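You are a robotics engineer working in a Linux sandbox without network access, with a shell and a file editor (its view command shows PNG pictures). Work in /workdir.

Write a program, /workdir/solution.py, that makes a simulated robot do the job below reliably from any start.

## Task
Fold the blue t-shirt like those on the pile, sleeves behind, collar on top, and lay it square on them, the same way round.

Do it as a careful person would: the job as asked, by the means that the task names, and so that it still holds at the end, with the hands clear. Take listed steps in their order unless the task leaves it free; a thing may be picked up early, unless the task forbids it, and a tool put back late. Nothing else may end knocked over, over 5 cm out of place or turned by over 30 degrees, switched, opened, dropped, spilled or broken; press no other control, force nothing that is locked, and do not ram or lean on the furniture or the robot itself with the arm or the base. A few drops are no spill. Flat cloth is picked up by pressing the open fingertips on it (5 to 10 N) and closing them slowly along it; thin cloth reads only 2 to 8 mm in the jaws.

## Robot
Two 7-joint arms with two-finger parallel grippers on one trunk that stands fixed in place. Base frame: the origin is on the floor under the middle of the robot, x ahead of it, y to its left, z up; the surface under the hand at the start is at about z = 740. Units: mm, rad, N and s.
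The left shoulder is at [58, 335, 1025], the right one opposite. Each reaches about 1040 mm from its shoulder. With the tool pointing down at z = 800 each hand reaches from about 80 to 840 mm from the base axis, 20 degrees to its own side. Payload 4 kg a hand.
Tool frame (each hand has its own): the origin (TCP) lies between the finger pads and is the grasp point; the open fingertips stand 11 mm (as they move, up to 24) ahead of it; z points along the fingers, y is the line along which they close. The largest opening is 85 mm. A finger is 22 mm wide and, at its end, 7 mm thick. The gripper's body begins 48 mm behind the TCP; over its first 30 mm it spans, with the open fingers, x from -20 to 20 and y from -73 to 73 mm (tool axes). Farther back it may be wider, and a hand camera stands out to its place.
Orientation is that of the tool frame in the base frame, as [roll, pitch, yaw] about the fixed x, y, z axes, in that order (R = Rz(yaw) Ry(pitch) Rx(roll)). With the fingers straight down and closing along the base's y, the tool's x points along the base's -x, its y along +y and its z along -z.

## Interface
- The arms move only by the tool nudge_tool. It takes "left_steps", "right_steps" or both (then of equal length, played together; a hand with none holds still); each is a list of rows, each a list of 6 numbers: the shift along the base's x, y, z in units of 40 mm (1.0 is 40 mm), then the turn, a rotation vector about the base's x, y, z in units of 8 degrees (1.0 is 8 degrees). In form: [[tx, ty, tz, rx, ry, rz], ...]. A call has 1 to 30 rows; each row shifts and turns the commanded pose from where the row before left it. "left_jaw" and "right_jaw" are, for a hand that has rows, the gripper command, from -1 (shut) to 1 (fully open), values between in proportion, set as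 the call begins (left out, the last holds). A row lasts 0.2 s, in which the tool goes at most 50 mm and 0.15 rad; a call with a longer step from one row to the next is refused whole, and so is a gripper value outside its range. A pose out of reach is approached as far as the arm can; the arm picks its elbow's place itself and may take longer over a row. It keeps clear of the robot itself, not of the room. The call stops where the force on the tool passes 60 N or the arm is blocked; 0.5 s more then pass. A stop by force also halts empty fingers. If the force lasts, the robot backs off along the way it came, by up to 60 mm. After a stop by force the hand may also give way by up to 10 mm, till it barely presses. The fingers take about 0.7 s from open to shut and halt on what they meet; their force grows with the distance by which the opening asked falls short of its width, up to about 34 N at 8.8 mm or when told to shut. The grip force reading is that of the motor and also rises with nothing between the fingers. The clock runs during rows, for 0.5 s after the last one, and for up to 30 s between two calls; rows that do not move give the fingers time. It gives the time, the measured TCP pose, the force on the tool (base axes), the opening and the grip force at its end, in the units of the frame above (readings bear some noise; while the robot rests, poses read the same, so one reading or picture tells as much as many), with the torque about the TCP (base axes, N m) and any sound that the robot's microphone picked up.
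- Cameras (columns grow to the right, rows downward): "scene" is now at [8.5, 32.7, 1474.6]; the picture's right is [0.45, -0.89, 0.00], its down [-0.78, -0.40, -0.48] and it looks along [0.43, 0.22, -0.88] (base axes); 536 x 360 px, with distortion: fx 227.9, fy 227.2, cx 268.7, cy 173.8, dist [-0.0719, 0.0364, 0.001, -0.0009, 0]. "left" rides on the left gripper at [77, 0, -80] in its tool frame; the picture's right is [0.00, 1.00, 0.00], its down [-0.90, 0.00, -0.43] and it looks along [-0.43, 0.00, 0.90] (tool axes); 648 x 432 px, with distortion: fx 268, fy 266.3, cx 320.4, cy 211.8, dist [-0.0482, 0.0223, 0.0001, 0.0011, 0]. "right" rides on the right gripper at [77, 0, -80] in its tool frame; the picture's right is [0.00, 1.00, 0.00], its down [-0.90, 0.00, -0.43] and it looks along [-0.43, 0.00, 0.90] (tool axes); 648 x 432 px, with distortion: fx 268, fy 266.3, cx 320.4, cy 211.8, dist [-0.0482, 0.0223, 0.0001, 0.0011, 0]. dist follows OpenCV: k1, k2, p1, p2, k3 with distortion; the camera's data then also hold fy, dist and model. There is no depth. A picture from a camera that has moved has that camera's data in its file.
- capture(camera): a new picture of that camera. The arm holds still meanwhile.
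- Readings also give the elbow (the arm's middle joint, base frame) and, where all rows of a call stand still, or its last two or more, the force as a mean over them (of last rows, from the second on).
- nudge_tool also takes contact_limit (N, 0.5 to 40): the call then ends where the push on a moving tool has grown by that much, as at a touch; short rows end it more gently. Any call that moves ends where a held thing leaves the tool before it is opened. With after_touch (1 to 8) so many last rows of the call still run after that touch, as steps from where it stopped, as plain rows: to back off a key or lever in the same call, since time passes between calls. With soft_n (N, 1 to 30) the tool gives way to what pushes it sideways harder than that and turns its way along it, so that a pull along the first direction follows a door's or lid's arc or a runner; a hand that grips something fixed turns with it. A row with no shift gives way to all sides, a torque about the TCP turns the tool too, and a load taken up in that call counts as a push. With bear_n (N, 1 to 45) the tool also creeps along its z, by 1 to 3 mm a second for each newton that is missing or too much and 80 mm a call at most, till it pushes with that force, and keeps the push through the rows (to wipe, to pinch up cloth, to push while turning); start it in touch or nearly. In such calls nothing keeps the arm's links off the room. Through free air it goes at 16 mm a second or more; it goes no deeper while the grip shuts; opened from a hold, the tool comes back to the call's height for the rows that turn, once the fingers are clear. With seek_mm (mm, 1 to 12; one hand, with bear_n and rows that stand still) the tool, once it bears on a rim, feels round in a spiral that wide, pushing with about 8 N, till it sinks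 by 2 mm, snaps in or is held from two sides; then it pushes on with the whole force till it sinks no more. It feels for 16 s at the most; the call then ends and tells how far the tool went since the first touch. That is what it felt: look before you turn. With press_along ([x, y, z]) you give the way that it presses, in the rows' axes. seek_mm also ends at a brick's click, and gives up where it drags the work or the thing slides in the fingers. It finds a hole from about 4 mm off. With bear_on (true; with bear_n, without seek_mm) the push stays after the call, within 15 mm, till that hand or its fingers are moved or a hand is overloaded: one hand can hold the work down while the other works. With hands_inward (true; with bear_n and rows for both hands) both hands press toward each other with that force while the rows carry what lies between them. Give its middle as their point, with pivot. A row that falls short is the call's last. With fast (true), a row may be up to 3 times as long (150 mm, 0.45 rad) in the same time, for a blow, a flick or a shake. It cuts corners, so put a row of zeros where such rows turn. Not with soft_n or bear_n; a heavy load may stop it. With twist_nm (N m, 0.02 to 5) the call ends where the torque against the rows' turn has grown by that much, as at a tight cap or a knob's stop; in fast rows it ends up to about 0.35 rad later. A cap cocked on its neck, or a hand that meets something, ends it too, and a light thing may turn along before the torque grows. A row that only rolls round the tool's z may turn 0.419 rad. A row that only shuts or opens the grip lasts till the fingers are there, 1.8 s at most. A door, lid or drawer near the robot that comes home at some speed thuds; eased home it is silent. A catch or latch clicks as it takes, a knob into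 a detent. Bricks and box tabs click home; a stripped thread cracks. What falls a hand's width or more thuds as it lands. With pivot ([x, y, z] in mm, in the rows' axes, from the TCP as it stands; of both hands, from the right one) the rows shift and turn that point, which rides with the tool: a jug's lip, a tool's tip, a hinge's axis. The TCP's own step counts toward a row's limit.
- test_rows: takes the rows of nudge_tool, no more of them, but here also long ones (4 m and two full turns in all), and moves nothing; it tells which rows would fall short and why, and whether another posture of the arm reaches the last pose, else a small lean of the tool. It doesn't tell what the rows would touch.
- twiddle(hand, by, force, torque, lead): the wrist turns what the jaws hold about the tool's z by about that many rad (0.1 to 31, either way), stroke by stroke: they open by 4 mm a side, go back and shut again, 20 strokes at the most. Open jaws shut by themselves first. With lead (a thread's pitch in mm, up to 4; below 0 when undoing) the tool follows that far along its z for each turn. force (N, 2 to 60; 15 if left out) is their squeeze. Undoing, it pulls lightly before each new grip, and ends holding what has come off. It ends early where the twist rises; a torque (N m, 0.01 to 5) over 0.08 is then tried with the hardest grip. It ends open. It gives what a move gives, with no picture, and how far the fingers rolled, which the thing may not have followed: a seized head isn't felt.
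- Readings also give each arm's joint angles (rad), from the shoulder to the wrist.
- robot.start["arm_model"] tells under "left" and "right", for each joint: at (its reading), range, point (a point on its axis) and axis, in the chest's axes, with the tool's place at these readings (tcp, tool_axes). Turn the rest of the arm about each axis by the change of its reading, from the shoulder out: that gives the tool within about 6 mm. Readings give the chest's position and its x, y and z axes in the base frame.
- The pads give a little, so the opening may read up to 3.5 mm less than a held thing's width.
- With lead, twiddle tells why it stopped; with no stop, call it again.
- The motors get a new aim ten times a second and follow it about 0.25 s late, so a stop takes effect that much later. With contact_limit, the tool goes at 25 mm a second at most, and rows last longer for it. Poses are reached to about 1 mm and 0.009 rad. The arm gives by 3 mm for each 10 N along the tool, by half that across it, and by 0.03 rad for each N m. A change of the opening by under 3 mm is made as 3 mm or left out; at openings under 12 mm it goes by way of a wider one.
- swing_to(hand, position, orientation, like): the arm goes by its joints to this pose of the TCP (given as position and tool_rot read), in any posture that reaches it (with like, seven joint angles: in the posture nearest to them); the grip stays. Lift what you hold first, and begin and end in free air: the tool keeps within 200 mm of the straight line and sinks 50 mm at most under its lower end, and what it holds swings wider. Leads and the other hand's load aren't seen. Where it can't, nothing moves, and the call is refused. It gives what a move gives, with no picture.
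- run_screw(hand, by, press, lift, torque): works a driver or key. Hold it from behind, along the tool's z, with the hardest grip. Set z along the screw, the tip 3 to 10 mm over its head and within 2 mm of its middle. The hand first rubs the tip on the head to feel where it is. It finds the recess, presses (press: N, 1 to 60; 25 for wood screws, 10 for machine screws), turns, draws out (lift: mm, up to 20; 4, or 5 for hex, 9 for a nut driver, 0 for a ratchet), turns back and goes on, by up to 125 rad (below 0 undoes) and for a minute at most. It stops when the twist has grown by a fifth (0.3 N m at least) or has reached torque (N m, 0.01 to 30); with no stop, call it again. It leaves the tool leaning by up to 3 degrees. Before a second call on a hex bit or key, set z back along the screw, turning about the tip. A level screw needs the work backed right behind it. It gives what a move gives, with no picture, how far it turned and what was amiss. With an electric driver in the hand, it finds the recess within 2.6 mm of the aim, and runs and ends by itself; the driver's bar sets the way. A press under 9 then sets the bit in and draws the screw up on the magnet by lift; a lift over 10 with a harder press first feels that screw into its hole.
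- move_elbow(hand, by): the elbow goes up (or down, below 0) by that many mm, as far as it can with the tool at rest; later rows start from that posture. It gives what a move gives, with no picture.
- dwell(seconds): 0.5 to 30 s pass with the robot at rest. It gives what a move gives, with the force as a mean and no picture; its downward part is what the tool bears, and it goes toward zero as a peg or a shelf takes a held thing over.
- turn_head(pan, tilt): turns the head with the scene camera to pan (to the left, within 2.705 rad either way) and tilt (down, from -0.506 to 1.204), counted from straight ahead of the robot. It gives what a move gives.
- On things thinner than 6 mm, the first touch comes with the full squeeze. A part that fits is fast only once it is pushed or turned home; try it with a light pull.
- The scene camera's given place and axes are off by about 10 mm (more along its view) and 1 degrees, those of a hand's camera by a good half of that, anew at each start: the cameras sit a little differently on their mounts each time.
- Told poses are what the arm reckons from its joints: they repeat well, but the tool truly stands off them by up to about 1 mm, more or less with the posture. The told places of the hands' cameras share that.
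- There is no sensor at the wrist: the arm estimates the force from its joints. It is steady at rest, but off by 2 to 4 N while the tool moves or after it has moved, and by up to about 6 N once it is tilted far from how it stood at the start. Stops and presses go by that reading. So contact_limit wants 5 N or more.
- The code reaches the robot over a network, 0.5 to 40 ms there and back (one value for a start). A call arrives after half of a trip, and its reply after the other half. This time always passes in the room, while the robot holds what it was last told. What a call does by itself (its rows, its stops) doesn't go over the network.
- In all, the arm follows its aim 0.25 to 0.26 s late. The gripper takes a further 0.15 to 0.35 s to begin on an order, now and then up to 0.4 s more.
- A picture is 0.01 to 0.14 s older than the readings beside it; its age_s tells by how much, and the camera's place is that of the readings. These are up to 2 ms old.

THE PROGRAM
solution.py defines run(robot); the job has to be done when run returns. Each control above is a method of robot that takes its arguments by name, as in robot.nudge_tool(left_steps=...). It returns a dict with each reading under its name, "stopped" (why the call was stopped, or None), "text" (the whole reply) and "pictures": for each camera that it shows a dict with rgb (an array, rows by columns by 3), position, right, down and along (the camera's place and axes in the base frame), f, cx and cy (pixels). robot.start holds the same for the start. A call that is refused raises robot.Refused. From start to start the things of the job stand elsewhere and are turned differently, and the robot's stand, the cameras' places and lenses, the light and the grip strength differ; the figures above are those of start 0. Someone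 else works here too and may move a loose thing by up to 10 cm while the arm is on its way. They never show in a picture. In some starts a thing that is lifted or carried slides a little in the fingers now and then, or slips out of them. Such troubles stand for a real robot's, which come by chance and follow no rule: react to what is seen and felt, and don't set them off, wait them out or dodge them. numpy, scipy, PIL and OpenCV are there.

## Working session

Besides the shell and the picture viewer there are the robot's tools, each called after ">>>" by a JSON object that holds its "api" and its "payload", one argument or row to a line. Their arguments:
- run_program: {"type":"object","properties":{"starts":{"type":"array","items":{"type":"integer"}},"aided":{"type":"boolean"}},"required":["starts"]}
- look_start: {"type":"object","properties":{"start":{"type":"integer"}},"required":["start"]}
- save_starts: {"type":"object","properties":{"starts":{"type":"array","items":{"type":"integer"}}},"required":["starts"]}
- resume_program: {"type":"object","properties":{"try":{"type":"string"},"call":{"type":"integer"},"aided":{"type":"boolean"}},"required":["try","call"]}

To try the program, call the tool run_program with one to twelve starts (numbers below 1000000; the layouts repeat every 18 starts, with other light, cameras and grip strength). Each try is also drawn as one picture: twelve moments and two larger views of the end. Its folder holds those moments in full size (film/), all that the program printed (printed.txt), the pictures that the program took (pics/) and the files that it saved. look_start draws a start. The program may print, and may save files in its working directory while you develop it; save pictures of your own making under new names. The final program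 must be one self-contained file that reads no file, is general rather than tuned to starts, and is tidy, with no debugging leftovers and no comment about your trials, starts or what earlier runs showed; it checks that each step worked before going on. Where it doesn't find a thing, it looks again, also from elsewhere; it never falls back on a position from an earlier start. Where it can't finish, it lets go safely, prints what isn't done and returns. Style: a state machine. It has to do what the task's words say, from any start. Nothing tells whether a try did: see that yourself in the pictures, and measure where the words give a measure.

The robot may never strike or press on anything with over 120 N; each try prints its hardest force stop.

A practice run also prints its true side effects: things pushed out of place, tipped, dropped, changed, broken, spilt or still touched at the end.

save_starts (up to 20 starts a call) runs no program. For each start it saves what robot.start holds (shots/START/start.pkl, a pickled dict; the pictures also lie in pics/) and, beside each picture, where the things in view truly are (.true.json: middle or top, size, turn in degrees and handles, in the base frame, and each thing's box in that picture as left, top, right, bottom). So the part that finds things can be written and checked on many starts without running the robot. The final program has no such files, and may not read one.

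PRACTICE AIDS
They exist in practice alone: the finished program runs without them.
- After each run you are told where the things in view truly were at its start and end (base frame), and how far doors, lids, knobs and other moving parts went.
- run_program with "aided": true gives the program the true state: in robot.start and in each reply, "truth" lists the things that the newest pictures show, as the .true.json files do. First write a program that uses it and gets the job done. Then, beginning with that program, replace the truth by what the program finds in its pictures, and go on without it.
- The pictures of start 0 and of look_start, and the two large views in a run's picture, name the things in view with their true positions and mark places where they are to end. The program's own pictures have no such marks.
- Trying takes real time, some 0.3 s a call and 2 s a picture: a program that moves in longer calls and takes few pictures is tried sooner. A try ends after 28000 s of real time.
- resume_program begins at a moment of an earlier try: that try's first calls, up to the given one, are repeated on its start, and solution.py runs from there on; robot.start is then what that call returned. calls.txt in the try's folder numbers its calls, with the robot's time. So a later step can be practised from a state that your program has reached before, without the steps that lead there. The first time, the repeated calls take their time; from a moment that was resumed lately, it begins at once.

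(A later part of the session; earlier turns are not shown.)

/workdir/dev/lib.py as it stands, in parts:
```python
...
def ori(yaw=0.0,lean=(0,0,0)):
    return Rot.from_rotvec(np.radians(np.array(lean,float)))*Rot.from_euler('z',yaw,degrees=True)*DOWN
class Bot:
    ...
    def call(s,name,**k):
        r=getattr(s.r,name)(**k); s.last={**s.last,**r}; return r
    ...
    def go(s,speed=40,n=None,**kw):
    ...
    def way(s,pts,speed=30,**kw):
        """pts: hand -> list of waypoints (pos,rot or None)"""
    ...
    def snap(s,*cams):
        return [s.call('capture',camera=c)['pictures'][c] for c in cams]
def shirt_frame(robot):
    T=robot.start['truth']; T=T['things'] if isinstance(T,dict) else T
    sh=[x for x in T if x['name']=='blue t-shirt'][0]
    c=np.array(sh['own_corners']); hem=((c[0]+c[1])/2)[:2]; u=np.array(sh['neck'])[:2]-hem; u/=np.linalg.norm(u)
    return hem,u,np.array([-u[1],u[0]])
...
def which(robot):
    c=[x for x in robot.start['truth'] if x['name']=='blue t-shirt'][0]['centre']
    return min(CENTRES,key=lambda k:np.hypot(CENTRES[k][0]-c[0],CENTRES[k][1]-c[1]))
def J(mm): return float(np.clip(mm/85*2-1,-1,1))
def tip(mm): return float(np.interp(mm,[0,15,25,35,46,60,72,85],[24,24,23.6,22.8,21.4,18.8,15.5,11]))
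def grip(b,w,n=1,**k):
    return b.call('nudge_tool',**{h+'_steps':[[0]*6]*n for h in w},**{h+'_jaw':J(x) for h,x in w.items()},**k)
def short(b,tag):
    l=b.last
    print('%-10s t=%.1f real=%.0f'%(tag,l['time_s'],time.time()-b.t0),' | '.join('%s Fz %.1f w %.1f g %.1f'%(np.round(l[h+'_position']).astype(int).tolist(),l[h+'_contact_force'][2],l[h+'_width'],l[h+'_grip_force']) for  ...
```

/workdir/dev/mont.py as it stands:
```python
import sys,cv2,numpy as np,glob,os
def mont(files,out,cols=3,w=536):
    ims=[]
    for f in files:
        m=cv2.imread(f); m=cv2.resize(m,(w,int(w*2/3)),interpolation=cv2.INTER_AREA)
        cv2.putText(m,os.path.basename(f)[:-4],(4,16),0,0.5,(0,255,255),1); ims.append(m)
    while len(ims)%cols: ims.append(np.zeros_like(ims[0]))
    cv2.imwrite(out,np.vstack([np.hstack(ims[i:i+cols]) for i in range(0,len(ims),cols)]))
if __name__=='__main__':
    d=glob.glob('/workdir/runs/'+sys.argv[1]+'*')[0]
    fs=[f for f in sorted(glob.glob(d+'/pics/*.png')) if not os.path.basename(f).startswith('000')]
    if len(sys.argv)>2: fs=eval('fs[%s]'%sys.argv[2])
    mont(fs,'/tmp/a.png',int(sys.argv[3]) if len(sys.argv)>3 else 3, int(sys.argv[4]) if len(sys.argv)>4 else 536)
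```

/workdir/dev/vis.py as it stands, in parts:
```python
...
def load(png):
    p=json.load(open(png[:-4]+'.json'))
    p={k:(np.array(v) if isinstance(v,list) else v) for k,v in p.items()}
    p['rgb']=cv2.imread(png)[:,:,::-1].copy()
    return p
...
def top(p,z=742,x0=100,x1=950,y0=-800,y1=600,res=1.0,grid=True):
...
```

View /tmp/a.png

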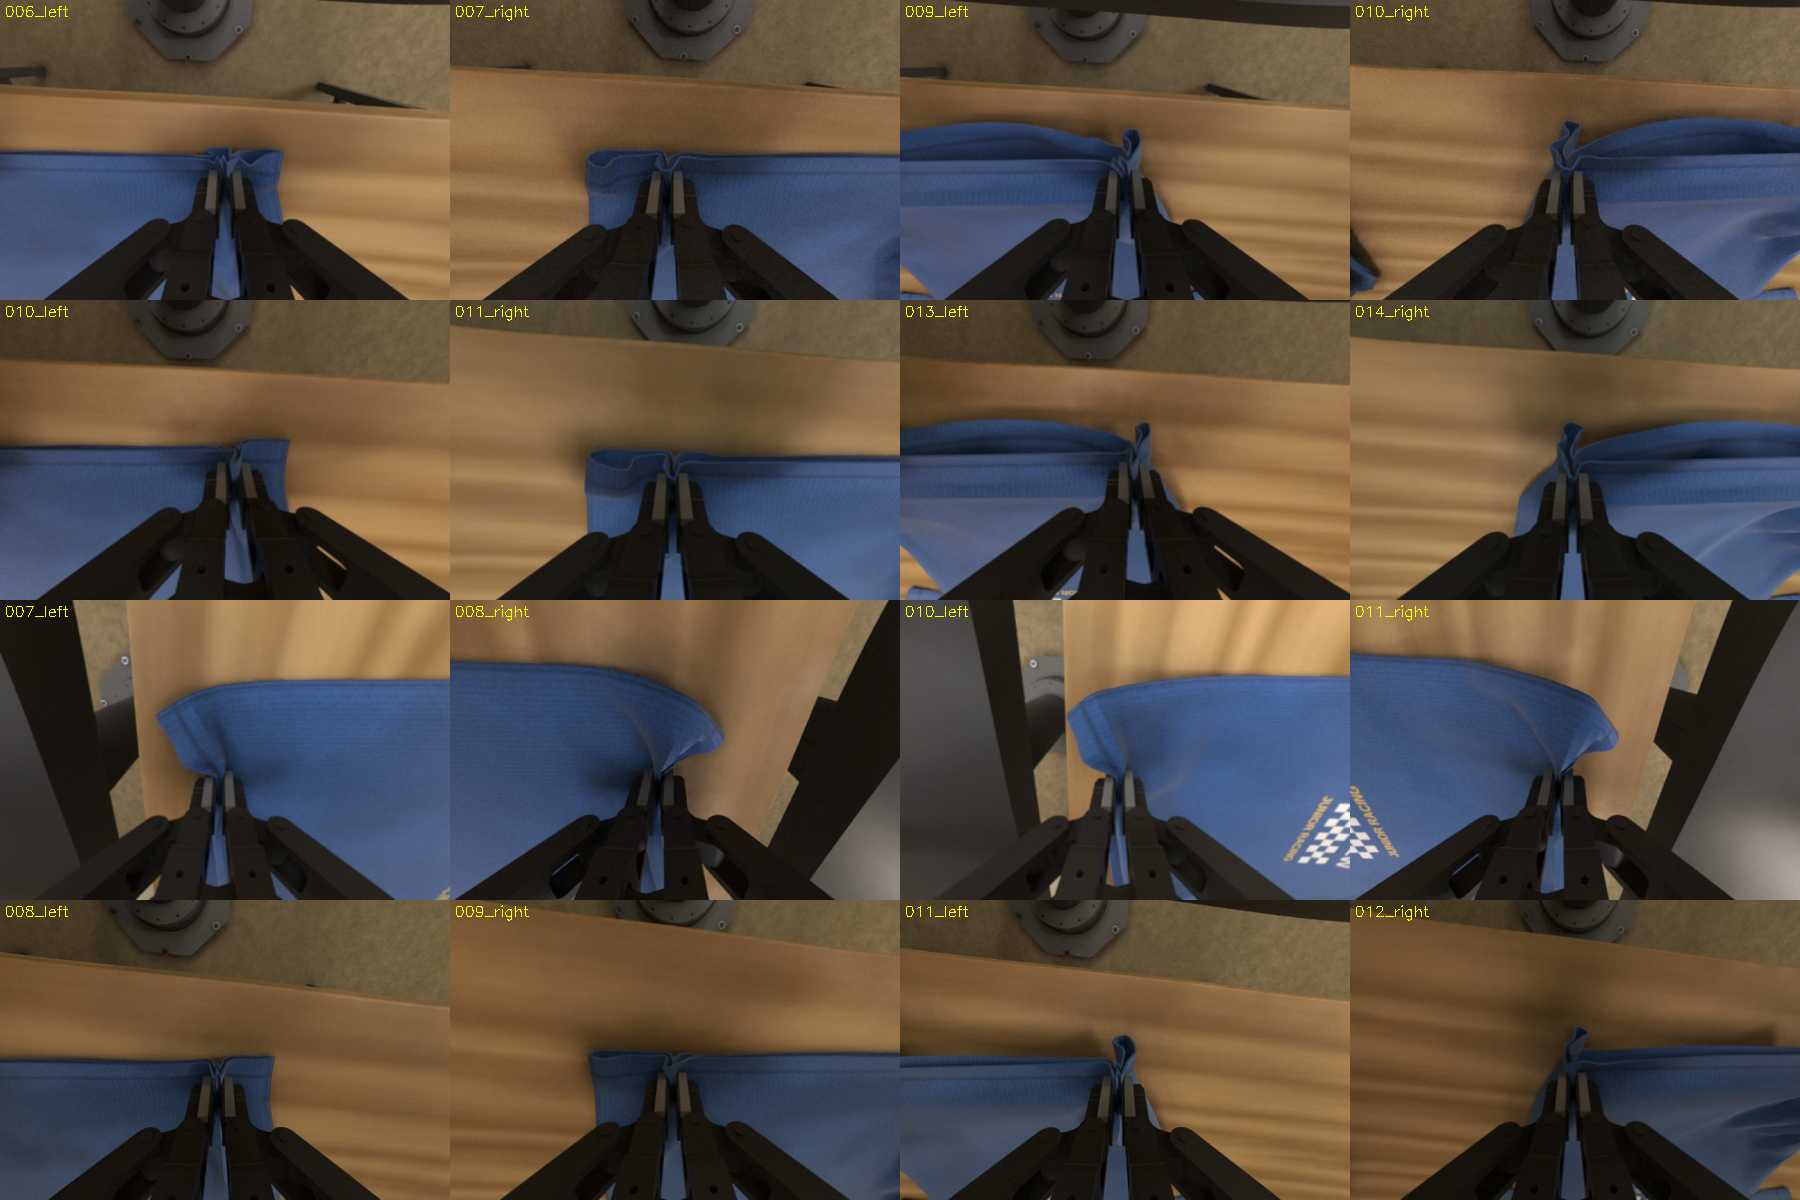

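```bash
cd /workdir/dev; cat > zoom.py <<'EOF'
import cv2,numpy as np,os
def zoom(fs,box,k,cols,out='/tmp/a.png',gain=1.5):
    ims=[]
    for f in fs:
        m=cv2.imread(f)[box[1]:box[3],box[0]:box[2]]
        m=cv2.resize(np.clip(m*gain,0,255).astype(np.uint8),None,fx=k,fy=k,interpolation=cv2.INTER_CUBIC)
        cv2.putText(m,f.split('/')[-3]+'/'+os.path.basename(f)[:-4],(4,16),0,0.5,(0,255,255),1); ims.append(m)
    while len(ims)%cols: ims.append(np.zeros_like(ims[0]))
    cv2.imwrite(out,np.vstack([np.hstack(ims[i:i+cols]) for i in range(0,len(ims),cols)]))
EOF
python3 -c "
from zoom import *; import glob
fs=[]
for s in (4,8,2): fs+=[f for f in sorted(glob.glob(f'../runs/004_start{s}/pics/*.png')) if '/000' not in f]
zoom(fs,(250,160,400,280),3,4,gain=1.8)"
```

```text
(no output)
```

View /tmp/a.png

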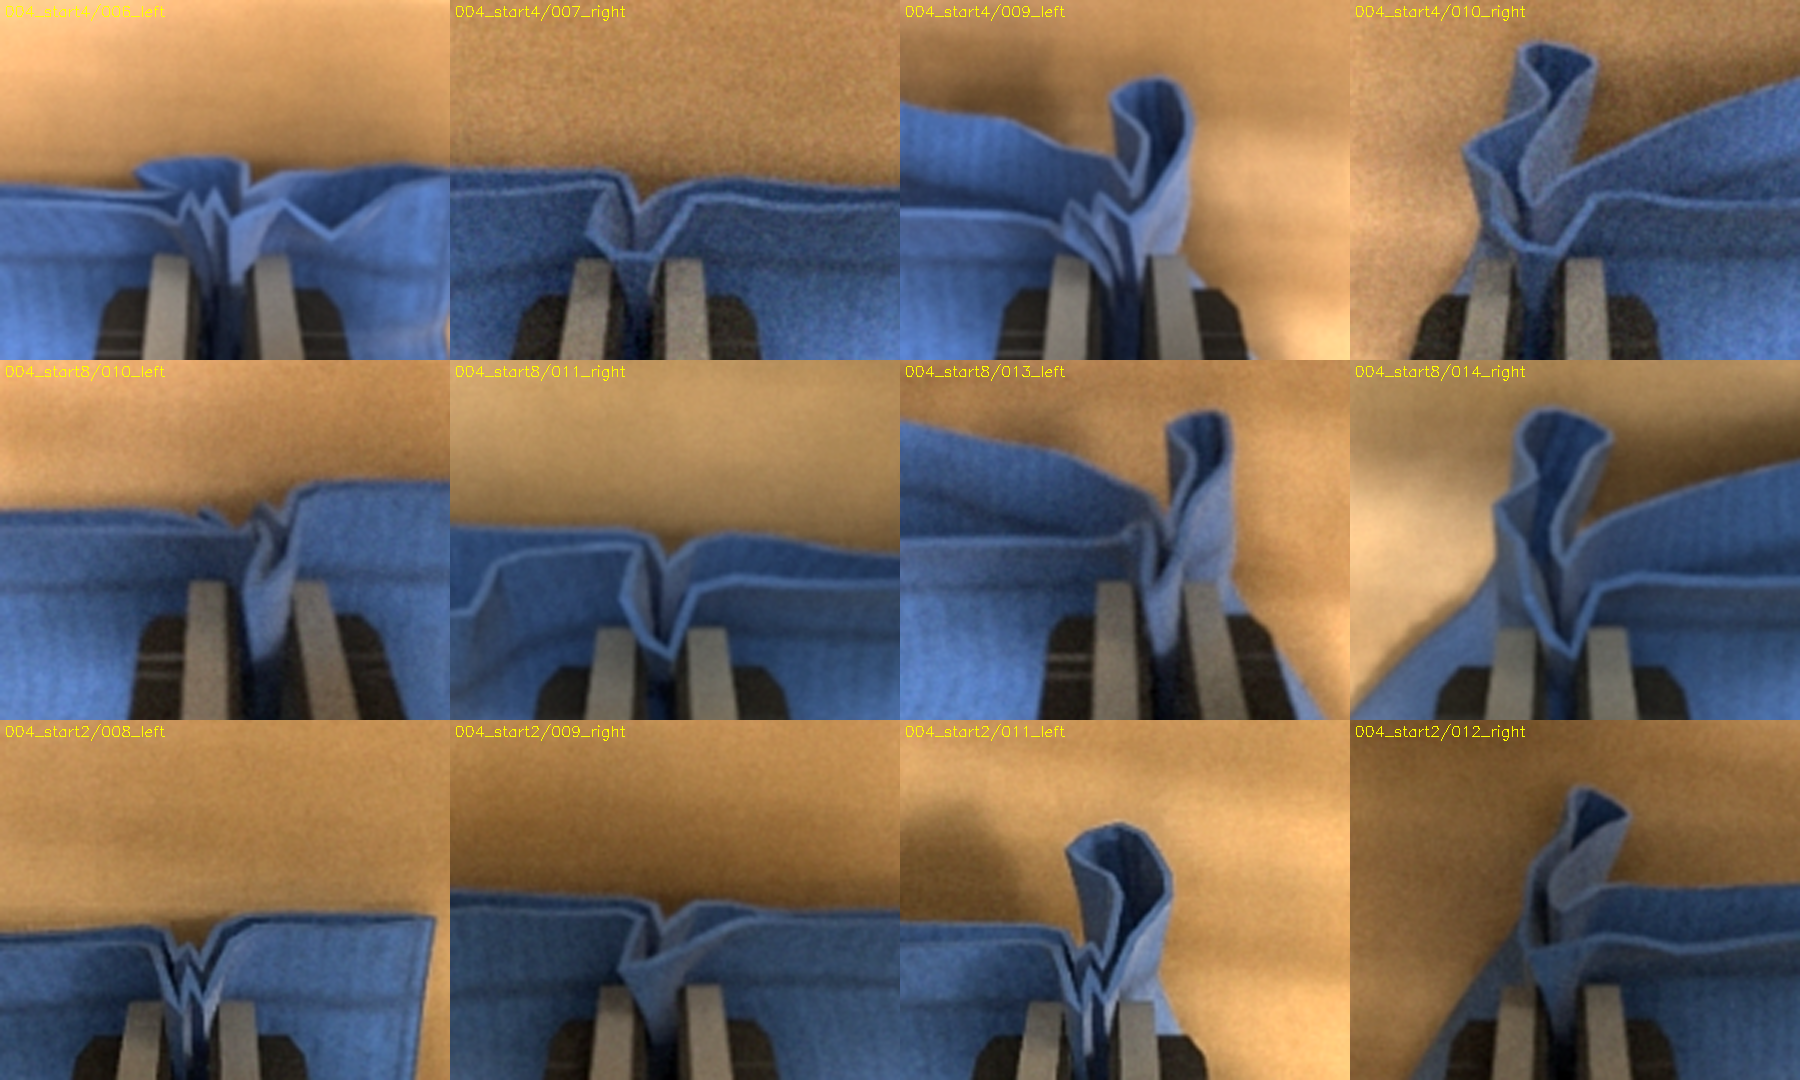

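```bash
cd /workdir/dev; python3 -c "
from zoom import *; import glob
fs=['../runs/003_start7/pics/'+x+'.png' for x in ('019_right','023_right','027_right')]
zoom(fs,(240,130,440,300),3,3,gain=1.5)"
```

```text
(no output)
```

View /tmp/a.png

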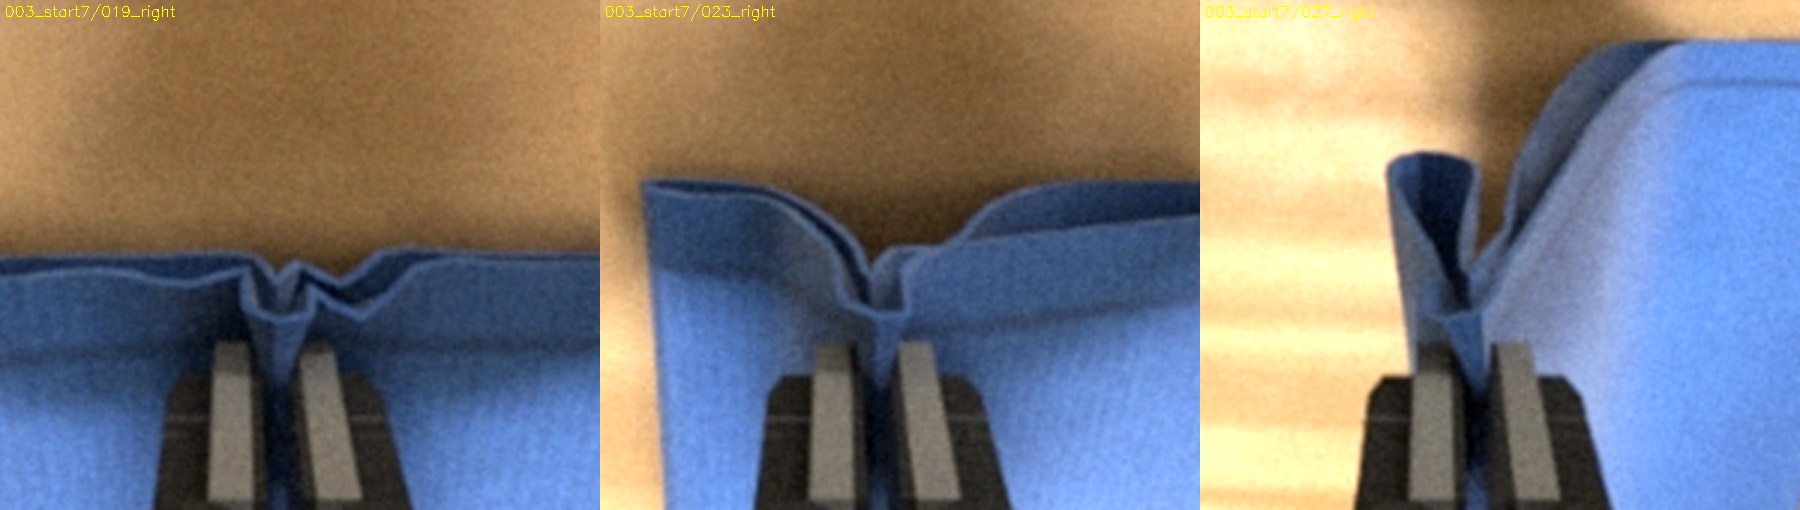

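```bash
cd /workdir/dev; cat >> lib.py <<'EOF'
TABLE=740.
def tcp(F,Q,w=0):
    """TCP that puts the lowest edge of the fingertips at F"""
    M=Q.as_matrix()
    return np.array(F,float)-M[:,2]*tip(w)+np.array([0,0,11*abs(M[2,0])])
def truth_shirt(b):
    return [x for x in b.last['truth'] if x['name']=='blue t-shirt'][0]
def park(b,z=1050):
    b.go(left=((450,330,z),ori(0)),right=((450,-330,z),ori(0)),speed=48,left_jaw=1,right_jaw=1)
def pinch(b,F,Q,w,force=5,steps=2,ztop=743,hover=50):
    at=lambda dz:{h:(tcp(np.r_[F[h][:2],ztop+dz],Q[h],w),Q[h]) for h in F}
    b.go(**at(hover),speed=48,**{h+'_jaw':J(w) for h in F}); short(b,'above')
    b.go(**at(0),speed=25); short(b,'near')
    b.call('nudge_tool',**{h+'_steps':[[0]*6]*2 for h in F},bear_n=force); short(b,'bear')
    for i in range(1,steps):
        grip(b,{h:w*(1-i/steps) for h in F},bear_n=force); short(b,'close')
    b.call('nudge_tool',**{h+'_steps':[[0,0,0.004,0,0,0]]*3 for h in F},**{h+'_jaw':-1 for h in F}); short(b,'shut')
def side_fold(b,hem,u,v,s,path,tilt=0,w=50,force=5,c0=107,a_near=22,a_far=448,snap=True,stretch=3):
    yaw=np.degrees(np.arctan2(u[1],u[0]))
    P=lambda a,c,z: np.r_[hem+a*u+s*c*v,z]
    far='left' if P(250,c0,0)[1]>0 else 'right'; near='right' if far=='left' else 'left'
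    u3=np.r_[u,0]; v3=np.r_[v,0]
    Q={far:ori(yaw,-25*v3),near:ori(yaw)}; A={far:a_far,near:a_near}
    b.go(**{far:(tcp(P(a_far,c0,900),Q[far]),Q[far])},speed=48)
    pinch(b,{h:P(A[h],c0,0) for h in A},Q,w,force)
    if snap: b.snap(near)
    A[far]+=stretch; A[near]-=stretch
    def wp(c,z,t): 
        out={}
        for h in A:
            q=Rot.from_rotvec(-s*np.radians(t)*u3)*Q[h]
            out[h]=(tcp(P(A[h],c0+c,TABLE+z),q),q)
        return out
    up,dn=path
    pts=[wp(c,z,0) for c,z in up]
    b.way({h:[p[h] for p in pts] for h in A},speed=30); short(b,'lifted')
    if snap: b.snap(near,far)
    pts=[wp(c,z,tilt*(i+1)/len(dn)) for i,(c,z) in enumerate(dn)]
    b.way({h:[p[h] for p in pts] for h in A},speed=22); short(b,'laid')
    if snap: b.snap(near)
    b.call('nudge_tool',**{h+'_steps':[[0,0,0.004,0,0,0]]*2 for h in A},**{h+'_jaw':J(35) for h in A}); short(b,'open')
    c,z=dn[-1]
    pts=[wp(c+20,z+35,tilt),wp(c+20,160,0)]
    b.way({h:[p[h] for p in pts] for h in A},speed=40); short(b,'away')
def overview(b,c):
    b.go(left=((450,400,1050),ori(0)),right=((c[0],min(c[1],0)-100,1100),ori(60)),speed=48,left_jaw=1,right_jaw=1)
    b.snap('right')
    park(b); b.snap('scene'); print('   truth',truth_shirt(b))
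EOF
cat > e3.py <<'EOF'
def run(robot):
    b=Bot(robot); k=which(robot)
    hem,u,v=shirt_frame(robot)
    b.call('turn_head',pan=0,tilt=1.05)
    path,tilt={7:(([(-10,30),(-140,160)],[(-70,85),(10,10)]),0),
       9:(([(-10,30),(-130,165)],[(-40,90),(30,15),(50,12)]),35),
       14:(([(-10,30),(-170,170)],[(-100,100),(-20,20),(0,12)]),35)}[k]
    side_fold(b,hem,u,v,-1,path,tilt)
    overview(b,hem+250*u)
    t=truth_shirt(b); c=np.array(t['own_corners'])[:,:2]
    d=c[3]-c[0]; ang=np.arctan2(d[1],d[0])-np.arctan2(91,386)
    u=np.array([np.cos(ang),np.sin(ang)]); v=np.array([-u[1],u[0]]); hem=c[0]-182.5*v
    side_fold(b,hem,u,v,1,path,tilt)
    overview(b,hem+250*u)
EOF
cat lib.py e3.py > ../solution.py
```

```text
(no output)
```

>>> {"api": "run_program", "payload": {
  "starts": [7,9,14],
  "aided": true
}}

```text
start 7: the program ran to its end; ended at 60 s after 37 calls; force stops 0; side effects: none; picture: runs/005_start7/film.png
truly, at the start (base frame, mm): blue t-shirt middle [481.0, 38.0, 742.0], its own corners (two of the hem, then the upper outer ends) [[222.0, 221.0, 742.0], [221.0, -144.0, 743.0], [607.0, -236.0, 743.0], [608.0, 312.0, 743.0]], the middle of its top edge [705.0, 38.0, 742.0], 100% lying open; folded blue t-shirt middle [393.0, -487.0, 792.0], turned -88.0 degrees; folded blue t-shirt middle [399.0, -490.0, 771.0], turned -87.0 degrees; folded blue t-shirt middle [403.0, -486.0, 750.0], turned -89.0 degrees
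truly, at the end (base frame, mm): blue t-shirt middle [478.0, 31.0, 746.0], its own corners (two of the hem, then the upper outer ends) [[220.0, 78.0, 742.0], [223.0, -31.0, 741.0], [604.0, 53.0, 741.0], [604.0, -5.0, 745.0]], the middle of its top edge [698.0, 40.0, 742.0], 58% lying open; folded blue t-shirt middle [393.0, -487.0, 792.0], turned -88.0 degrees; folded blue t-shirt middle [399.0, -490.0, 771.0], turned -87.0 degrees; folded blue t-shirt middle [403.0, -486.0, 750.0], turned -89.0 degrees
=5.6 real=7 [243, -68, 813] Fz 0.3 w 50.4 g 0.0 | [660, -68, 816] Fz 0.0 w 50.4 g 0.0 
near       t=6.5 real=12 [243, -68, 764] Fz 2.1 w 50.4 g 0.2 | [661, -69, 767] Fz -0.5 w 50.4 g 0.1 
bear       t=7.4 real=23 [243, -69, 763] Fz 3.6 w 50.4 g 0.2 | [663, -69, 765] Fz 2.5 w 50.4 g 0.1 
close      t=8.9 real=45 [244, -70, 766] Fz 5.2 w 23.7 g 0.6 | [664, -68, 768] Fz 4.3 w 22.8 g 0.7 
shut       t=14.8 real=152 [244, -68, 767] Fz 4.8 w 5.2 g 5.4 | [663, -68, 768] Fz 3.8 w 4.3 g 11.9 
lifted     t=17.7 real=192 [240, 72, 922] Fz 0.5 w 5.2 g 5.9 | [662, 69, 923] Fz -0.5 w 4.1 g 11.6 
laid       t=20.4 real=223 [240, -78, 774] Fz 0.7 w 5.2 g 5.5 | [662, -78, 777] Fz 1.2 w 4.1 g 11.7 
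open       t=22.7 real=258 [240, -78, 775] Fz 0.2 w 35.1 g 0.2 | [662, -78, 776] Fz 1.0 w 35.1 g 0.0 
away       t=24.3 real=272 [240, -99, 924] Fz 1.0 w 35.1 g 0.1 | [662, -99, 927] Fz 0.9 w 35.1 g 0.1 
   truth {'name': 'blue t-shirt', 'centre': [479.0, 34.0, 744.0], 'corners': [[218.0, 183.0, 742.0], [222.0, -98.0, 752.0], [684.0, -98.0, 744.0], [604.0, 279.0, 742.0]], 'top_z': 763.0, 'own_corners': [[218.0, 183.0, 742.0], [223.0, -37.0, 741.0], [607.0, 47.0, 741.0], [604.0, 279.0, 742.0]], 'lies_open': 0.8, 'neck': [700.0, 5.0, 742.0]}
above      t=36.6 real=291 [659, 114, 817] Fz 0.7 w 50.0 g 0.2 | [241, 107, 814] Fz 0.8 w 50.4 g 0.0 
near       t=38.7 real=308 [658, 114, 766] Fz 0.7 w 50.0 g 0.1 | [241, 108, 764] Fz 1.5 w 50.4 g 0.3 
bear       t=39.6 real=319 [660, 113, 765] Fz 4.2 w 50.0 g 0.1 | [241, 108, 763] Fz 4.3 w 50.4 g 0.3 
close      t=41.7 real=339 [660, 112, 768] Fz 5.8 w 23.9 g 0.8 | [241, 108, 766] Fz 4.8 w 24.8 g 1.4 
shut       t=47.6 real=433 [660, 112, 768] Fz 8.4 w 4.3 g 40.8 | [241, 109, 767] Fz 4.9 w 5.6 g 5.3 
lifted     t=49.7 real=460 [660, -26, 923] Fz -1.1 w 4.3 g 40.6 | [239, -33, 922] Fz 0.1 w 3.6 g 40.5 
laid       t=52.5 real=499 [659, 122, 777] Fz 0.3 w 4.3 g 40.7 | [238, 118, 773] Fz -0.4 w 3.6 g 41.2 
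open       t=54.0 real=521 [659, 122, 777] Fz 0.4 w 35.1 g 0.1 | [238, 118, 774] Fz -1.0 w 35.6 g 0.1 
away       t=55.5 real=529 [659, 144, 927] Fz -0.4 w 35.1 g 0.0 | [237, 138, 925] Fz -1.3 w 35.6 g 0.1 
   truth {'name': 'blue t-shirt', 'centre': [478.0, 31.0, 746.0], 'corners': [[220.0, 134.0, 755.0], [223.0, -83.0, 750.0], [679.0, -83.0, 744.0], [680.0, 142.0, 741.0]], 'top_z': 762.0, 'own_corners': [[220.0, 78.0, 742.0], [223.0, -31.0, 741.0], [604.0, 53.0, 741.0], [604.0, -5.0, 745.0]], 'lies_open': 0.58, 'neck': [698.0, 40.0, 742.0]}

start 9: the program ran to its end; ended at 61 s after 37 calls; force stops 0; side effects: none; picture: runs/005_start9/film.png
truly, at the start (base frame, mm): blue t-shirt middle [483.0, 36.0, 742.0], its own corners (two of the hem, then the upper outer ends) [[214.0, 205.0, 742.0], [233.0, -160.0, 743.0], [624.0, -232.0, 743.0], [596.0, 316.0, 743.0]], the middle of its top edge [707.0, 47.0, 742.0], 100% lying open; folded blue t-shirt middle [434.0, -402.0, 792.0], turned -100.0 degrees; folded blue t-shirt middle [435.0, -415.0, 771.0], turned -99.0 degrees; folded blue t-shirt middle [441.0, -412.0, 750.0], turned -101.0 degrees
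truly, at the end (base frame, mm): blue t-shirt middle [484.0, 20.0, 746.0], its own corners (two of the hem, then the upper outer ends) [[223.0, 62.0, 742.0], [236.0, -70.0, 741.0], [609.0, 27.0, 741.0], [605.0, -6.0, 745.0]], the middle of its top edge [703.0, 49.0, 742.0], 63% lying open; folded blue t-shirt middle [434.0, -402.0, 792.0], turned -100.0 degrees; folded blue t-shirt middle [435.0, -415.0, 771.0], turned -99.0 degrees; folded blue t-shirt middle [441.0, -412.0, 750.0], turned -101.0 degrees
5.5 real=7 [252, -83, 814] Fz 0.4 w 50.4 g 0.0 | [668, -62, 816] Fz -0.3 w 50.4 g 0.1 
near       t=6.8 real=15 [250, -83, 764] Fz 2.4 w 50.4 g 0.5 | [668, -62, 767] Fz 0.7 w 50.4 g 0.2 
bear       t=7.7 real=24 [251, -83, 764] Fz 5.1 w 50.4 g 0.1 | [668, -62, 766] Fz 2.6 w 50.4 g 0.4 
close      t=9.6 real=54 [251, -83, 766] Fz 6.5 w 24.9 g 1.0 | [670, -60, 768] Fz 5.4 w 23.2 g 1.8 
shut       t=15.5 real=161 [251, -84, 767] Fz 5.6 w 5.1 g 15.6 | [669, -60, 768] Fz 6.7 w 5.1 g 4.2 
lifted     t=18.4 real=217 [240, 46, 926] Fz -0.2 w 5.1 g 15.8 | [663, 65, 929] Fz -0.4 w 4.8 g 3.7 
laid       t=22.3 real=296 [252, -147, 772] Fz 1.7 w 4.8 g 14.9 | [672, -123, 772] Fz 0.7 w 4.8 g 3.0 
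open       t=23.8 real=317 [252, -147, 772] Fz 1.4 w 34.8 g 0.2 | [672, -123, 773] Fz 2.6 w 34.8 g 0.0 
away       t=25.8 real=326 [251, -154, 924] Fz 0.1 w 34.8 g 0.1 | [673, -133, 927] Fz -0.8 w 34.8 g 0.0 
   truth {'name': 'blue t-shirt', 'centre': [484.0, -6.0, 744.0], 'corners': [[216.0, 128.0, 746.0], [235.0, -156.0, 745.0], [701.0, -114.0, 754.0], [596.0, 243.0, 743.0]], 'top_z': 763.0, 'own_corners': [[216.0, 128.0, 746.0], [232.0, -90.0, 741.0], [609.0, 20.0, 741.0], [596.0, 243.0, 743.0]], 'lies_open': 0.8, 'neck': [706.0, -21.0, 742.0]}
above      t=36.3 real=342 [659, 80, 816] Fz 2.9 w 50.4 g 0.0 | [242, 54, 813] Fz 0.4 w 50.4 g 0.1 
near       t=37.4 real=348 [660, 80, 766] Fz 2.0 w 50.4 g 0.2 | [243, 54, 764] Fz -0.8 w 50.4 g 0.1 
bear       t=38.3 real=359 [660, 80, 766] Fz 4.5 w 50.4 g 0.0 | [243, 55, 763] Fz 7.3 w 51.1 g 0.7 
close      t=40.2 real=380 [661, 80, 768] Fz 6.6 w 24.3 g 1.4 | [243, 55, 766] Fz 5.3 w 23.6 g 1.0 
shut       t=46.1 real=463 [661, 80, 768] Fz 5.9 w 5.5 g 3.4 | [243, 55, 766] Fz 4.5 w 6.1 g 3.6 
lifted     t=48.3 real=494 [668, -49, 927] Fz 0.4 w 5.1 g 2.0 | [247, -77, 926] Fz -1.5 w 3.6 g 22.9 
laid       t=52.3 real=544 [657, 142, 774] Fz -0.5 w 5.1 g 2.2 | [236, 117, 773] Fz -0.3 w 3.6 g 23.0 
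open       t=53.8 real=557 [657, 143, 774] Fz 0.3 w 35.1 g 0.1 | [236, 117, 772] Fz -0.6 w 35.5 g 0.1 
away       t=56.5 real=564 [657, 150, 926] Fz 1.0 w 35.1 g 0.0 | [236, 125, 924] Fz -1.3 w 35.5 g 0.0 
   truth {'name': 'blue t-shirt', 'centre': [484.0, 20.0, 746.0], 'corners': [[221.0, 123.0, 751.0], [236.0, -110.0, 751.0], [687.0, -90.0, 750.0], [685.0, 150.0, 752.0]], 'top_z': 760.0, 'own_corners': [[223.0, 62.0, 742.0], [236.0, -70.0, 741.0], [609.0, 27.0, 741.0], [605.0, -6.0, 745.0]], 'lies_open': 0.63, 'neck': [703.0, 49.0, 742.0]}

start 14: the program ran to its end; ended at 65 s after 37 calls; force stops 0; side effects: none; picture: runs/005_start14/film.png
truly, at the start (base frame, mm): blue t-shirt middle [465.0, 61.0, 742.0], its own corners (two of the hem, then the upper outer ends) [[206.0, 244.0, 742.0], [205.0, -121.0, 743.0], [591.0, -213.0, 742.0], [592.0, 335.0, 743.0]], the middle of its top edge [689.0, 61.0, 742.0], 100% lying open; folded blue t-shirt middle [403.0, -443.0, 792.0], turned -97.0 degrees; folded blue t-shirt middle [404.0, -454.0, 771.0], turned -95.0 degrees; folded blue t-shirt middle [410.0, -451.0, 750.0], turned -98.0 degrees
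truly, at the end (base frame, mm): blue t-shirt middle [468.0, 59.0, 746.0], its own corners (two of the hem, then the upper outer ends) [[213.0, 97.0, 742.0], [214.0, 22.0, 741.0], [585.0, 89.0, 741.0], [598.0, 11.0, 746.0]], the middle of its top edge [688.0, 63.0, 742.0], 56% lying open; folded blue t-shirt middle [403.0, -443.0, 792.0], turned -97.0 degrees; folded blue t-shirt middle [404.0, -454.0, 771.0], turned -95.0 degrees; folded blue t-shirt middle [410.0, -451.0, 750.0], turned -98.0 degrees
   t=6.7 real=8 [227, -46, 814] Fz 1.2 w 50.5 g 0.0 | [643, -45, 815] Fz 1.0 w 50.5 g 0.1 
near       t=7.8 real=14 [228, -46, 764] Fz 1.7 w 50.5 g 0.2 | [645, -46, 767] Fz 0.6 w 50.5 g 0.1 
bear       t=8.7 real=25 [228, -46, 763] Fz 3.4 w 50.5 g 0.6 | [646, -46, 766] Fz 4.0 w 50.5 g 0.5 
close      t=11.0 real=63 [228, -46, 766] Fz 4.3 w 22.8 g 1.1 | [647, -45, 769] Fz 6.2 w 22.4 g 0.7 
shut       t=16.9 real=176 [228, -46, 766] Fz 5.1 w 4.6 g 6.8 | [646, -45, 769] Fz 5.6 w 5.3 g 8.0 
lifted     t=19.3 real=208 [224, 125, 932] Fz 0.3 w 4.6 g 6.1 | [645, 123, 933] Fz 0.4 w 5.3 g 8.1 
laid       t=22.7 real=268 [224, -59, 771] Fz 2.0 w 4.6 g 6.2 | [647, -59, 775] Fz 1.6 w 4.9 g 6.8 
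open       t=24.4 real=295 [224, -59, 772] Fz 2.3 w 35.3 g 0.1 | [647, -58, 774] Fz 2.0 w 35.0 g 0.0 
away       t=27.7 real=318 [224, -65, 923] Fz 0.4 w 35.3 g 0.1 | [646, -66, 927] Fz -0.4 w 35.0 g 0.1 
   truth {'name': 'blue t-shirt', 'centre': [468.0, 69.0, 744.0], 'corners': [[208.0, 218.0, 742.0], [211.0, -69.0, 746.0], [679.0, -52.0, 756.0], [593.0, 313.0, 742.0]], 'top_z': 763.0, 'own_corners': [[208.0, 218.0, 742.0], [212.0, -1.0, 742.0], [586.0, 82.0, 741.0], [593.0, 313.0, 742.0]], 'lies_open': 0.8, 'neck': [689.0, 39.0, 742.0]}
above      t=39.9 real=334 [648, 148, 816] Fz -0.3 w 50.5 g 0.0 | [232, 143, 814] Fz 1.8 w 50.5 g 0.0 
near       t=41.0 real=339 [648, 147, 767] Fz -1.0 w 50.5 g 0.0 | [231, 143, 764] Fz 1.3 w 50.5 g 0.2 
bear       t=41.9 real=348 [651, 146, 765] Fz 4.0 w 50.5 g 1.3 | [231, 142, 764] Fz 3.5 w 50.5 g 0.3 
close      t=43.2 real=367 [652, 146, 768] Fz 5.6 w 24.7 g 0.9 | [231, 143, 766] Fz 5.6 w 23.2 g 1.7 
shut       t=49.1 real=444 [651, 146, 768] Fz 6.3 w 5.3 g 6.0 | [231, 142, 767] Fz 5.7 w 7.2 g 15.8 
lifted     t=52.4 real=502 [650, -24, 932] Fz -0.4 w 4.9 g 4.3 | [229, -27, 931] Fz 0.5 w 7.2 g 15.7 
laid       t=55.8 real=543 [651, 160, 774] Fz -1.5 w 4.9 g 4.6 | [227, 157, 770] Fz 0.7 w 6.5 g 12.6 
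open       t=57.3 real=553 [651, 159, 774] Fz -0.5 w 35.0 g 0.1 | [227, 157, 772] Fz 2.5 w 35.3 g 0.1 
away       t=59.2 real=558 [649, 168, 927] Fz 0.7 w 35.0 g 0.0 | [228, 162, 924] Fz 0.3 w 35.3 g 0.1 
   truth {'name': 'blue t-shirt', 'centre': [468.0, 59.0, 746.0], 'corners': [[212.0, 162.0, 744.0], [211.0, -46.0, 743.0], [669.0, -49.0, 743.0], [677.0, 164.0, 756.0]], 'top_z': 763.0, 'own_corners': [[213.0, 97.0, 742.0], [214.0, 22.0, 741.0], [585.0, 89.0, 741.0], [598.0, 11.0, 746.0]], 'lies_open': 0.56, 'neck': [688.0, 63.0, 742.0]}
```

```bash
cd /workdir/dev; python3 -c "
from mont import *
for s in (7,9,14):
    fs=[f for f in sorted(glob.glob(f'../runs/005_start{s}/pics/*.png')) if '/000' not in f]
    mont(fs,f'/tmp/a{s}.png',3,536)"
```

```text
(no output)
```

View /tmp/a14.png

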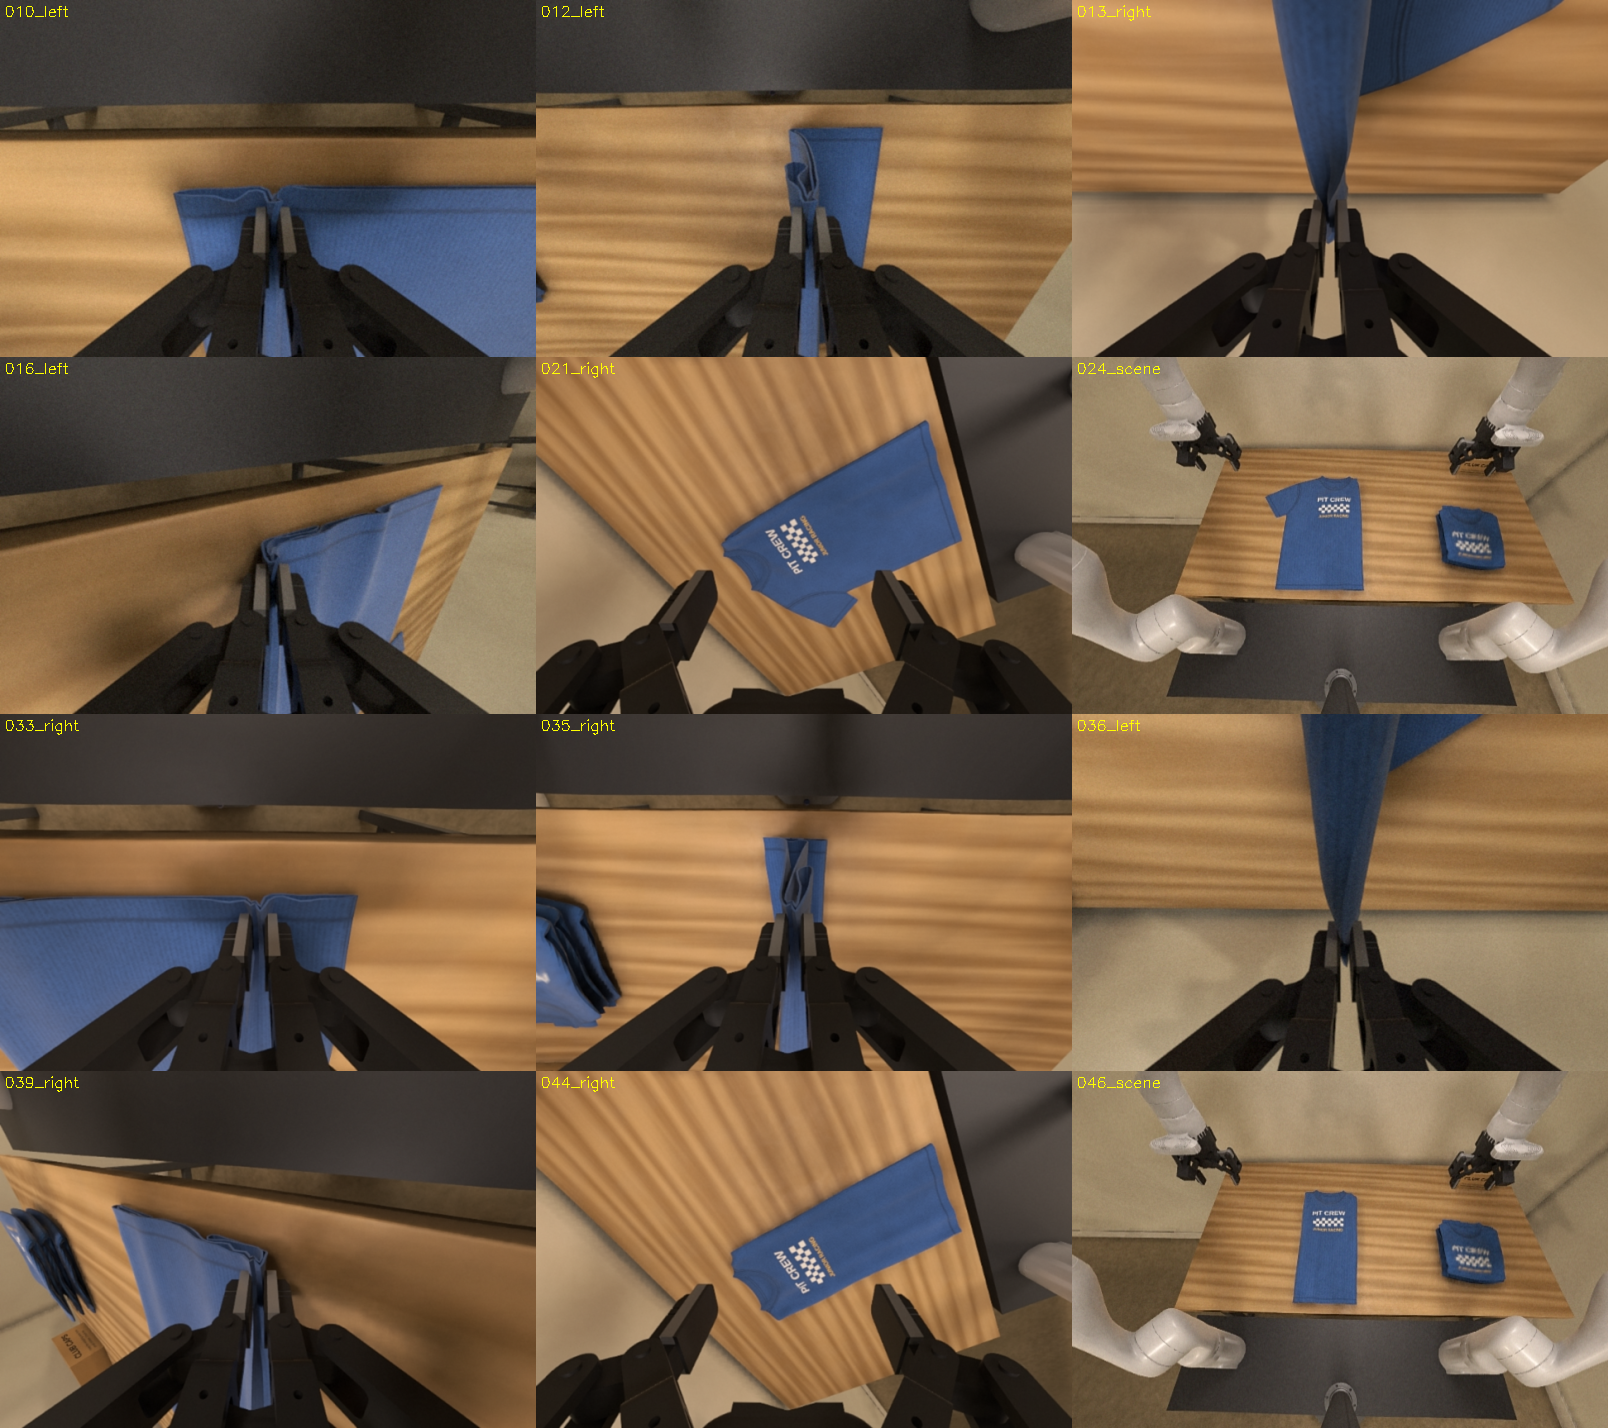

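```bash
cd /workdir/dev; python3 -c "
from vis import *; import glob
rows=[]
for k in (4,10):
  r=[]
  for s in (7,9,14):
    fs=[f for f in sorted(glob.glob(f'../runs/005_start{s}/pics/*.png')) if '/000' not in f]
    r.append(top(load(fs[k]),z=748,x0=170,x1=750,y0=-200,y1=330,res=1))
  rows.append(np.hstack(r))
cv2.imwrite('/tmp/b.png',np.vstack(rows))"
```

```text
(no output)
```

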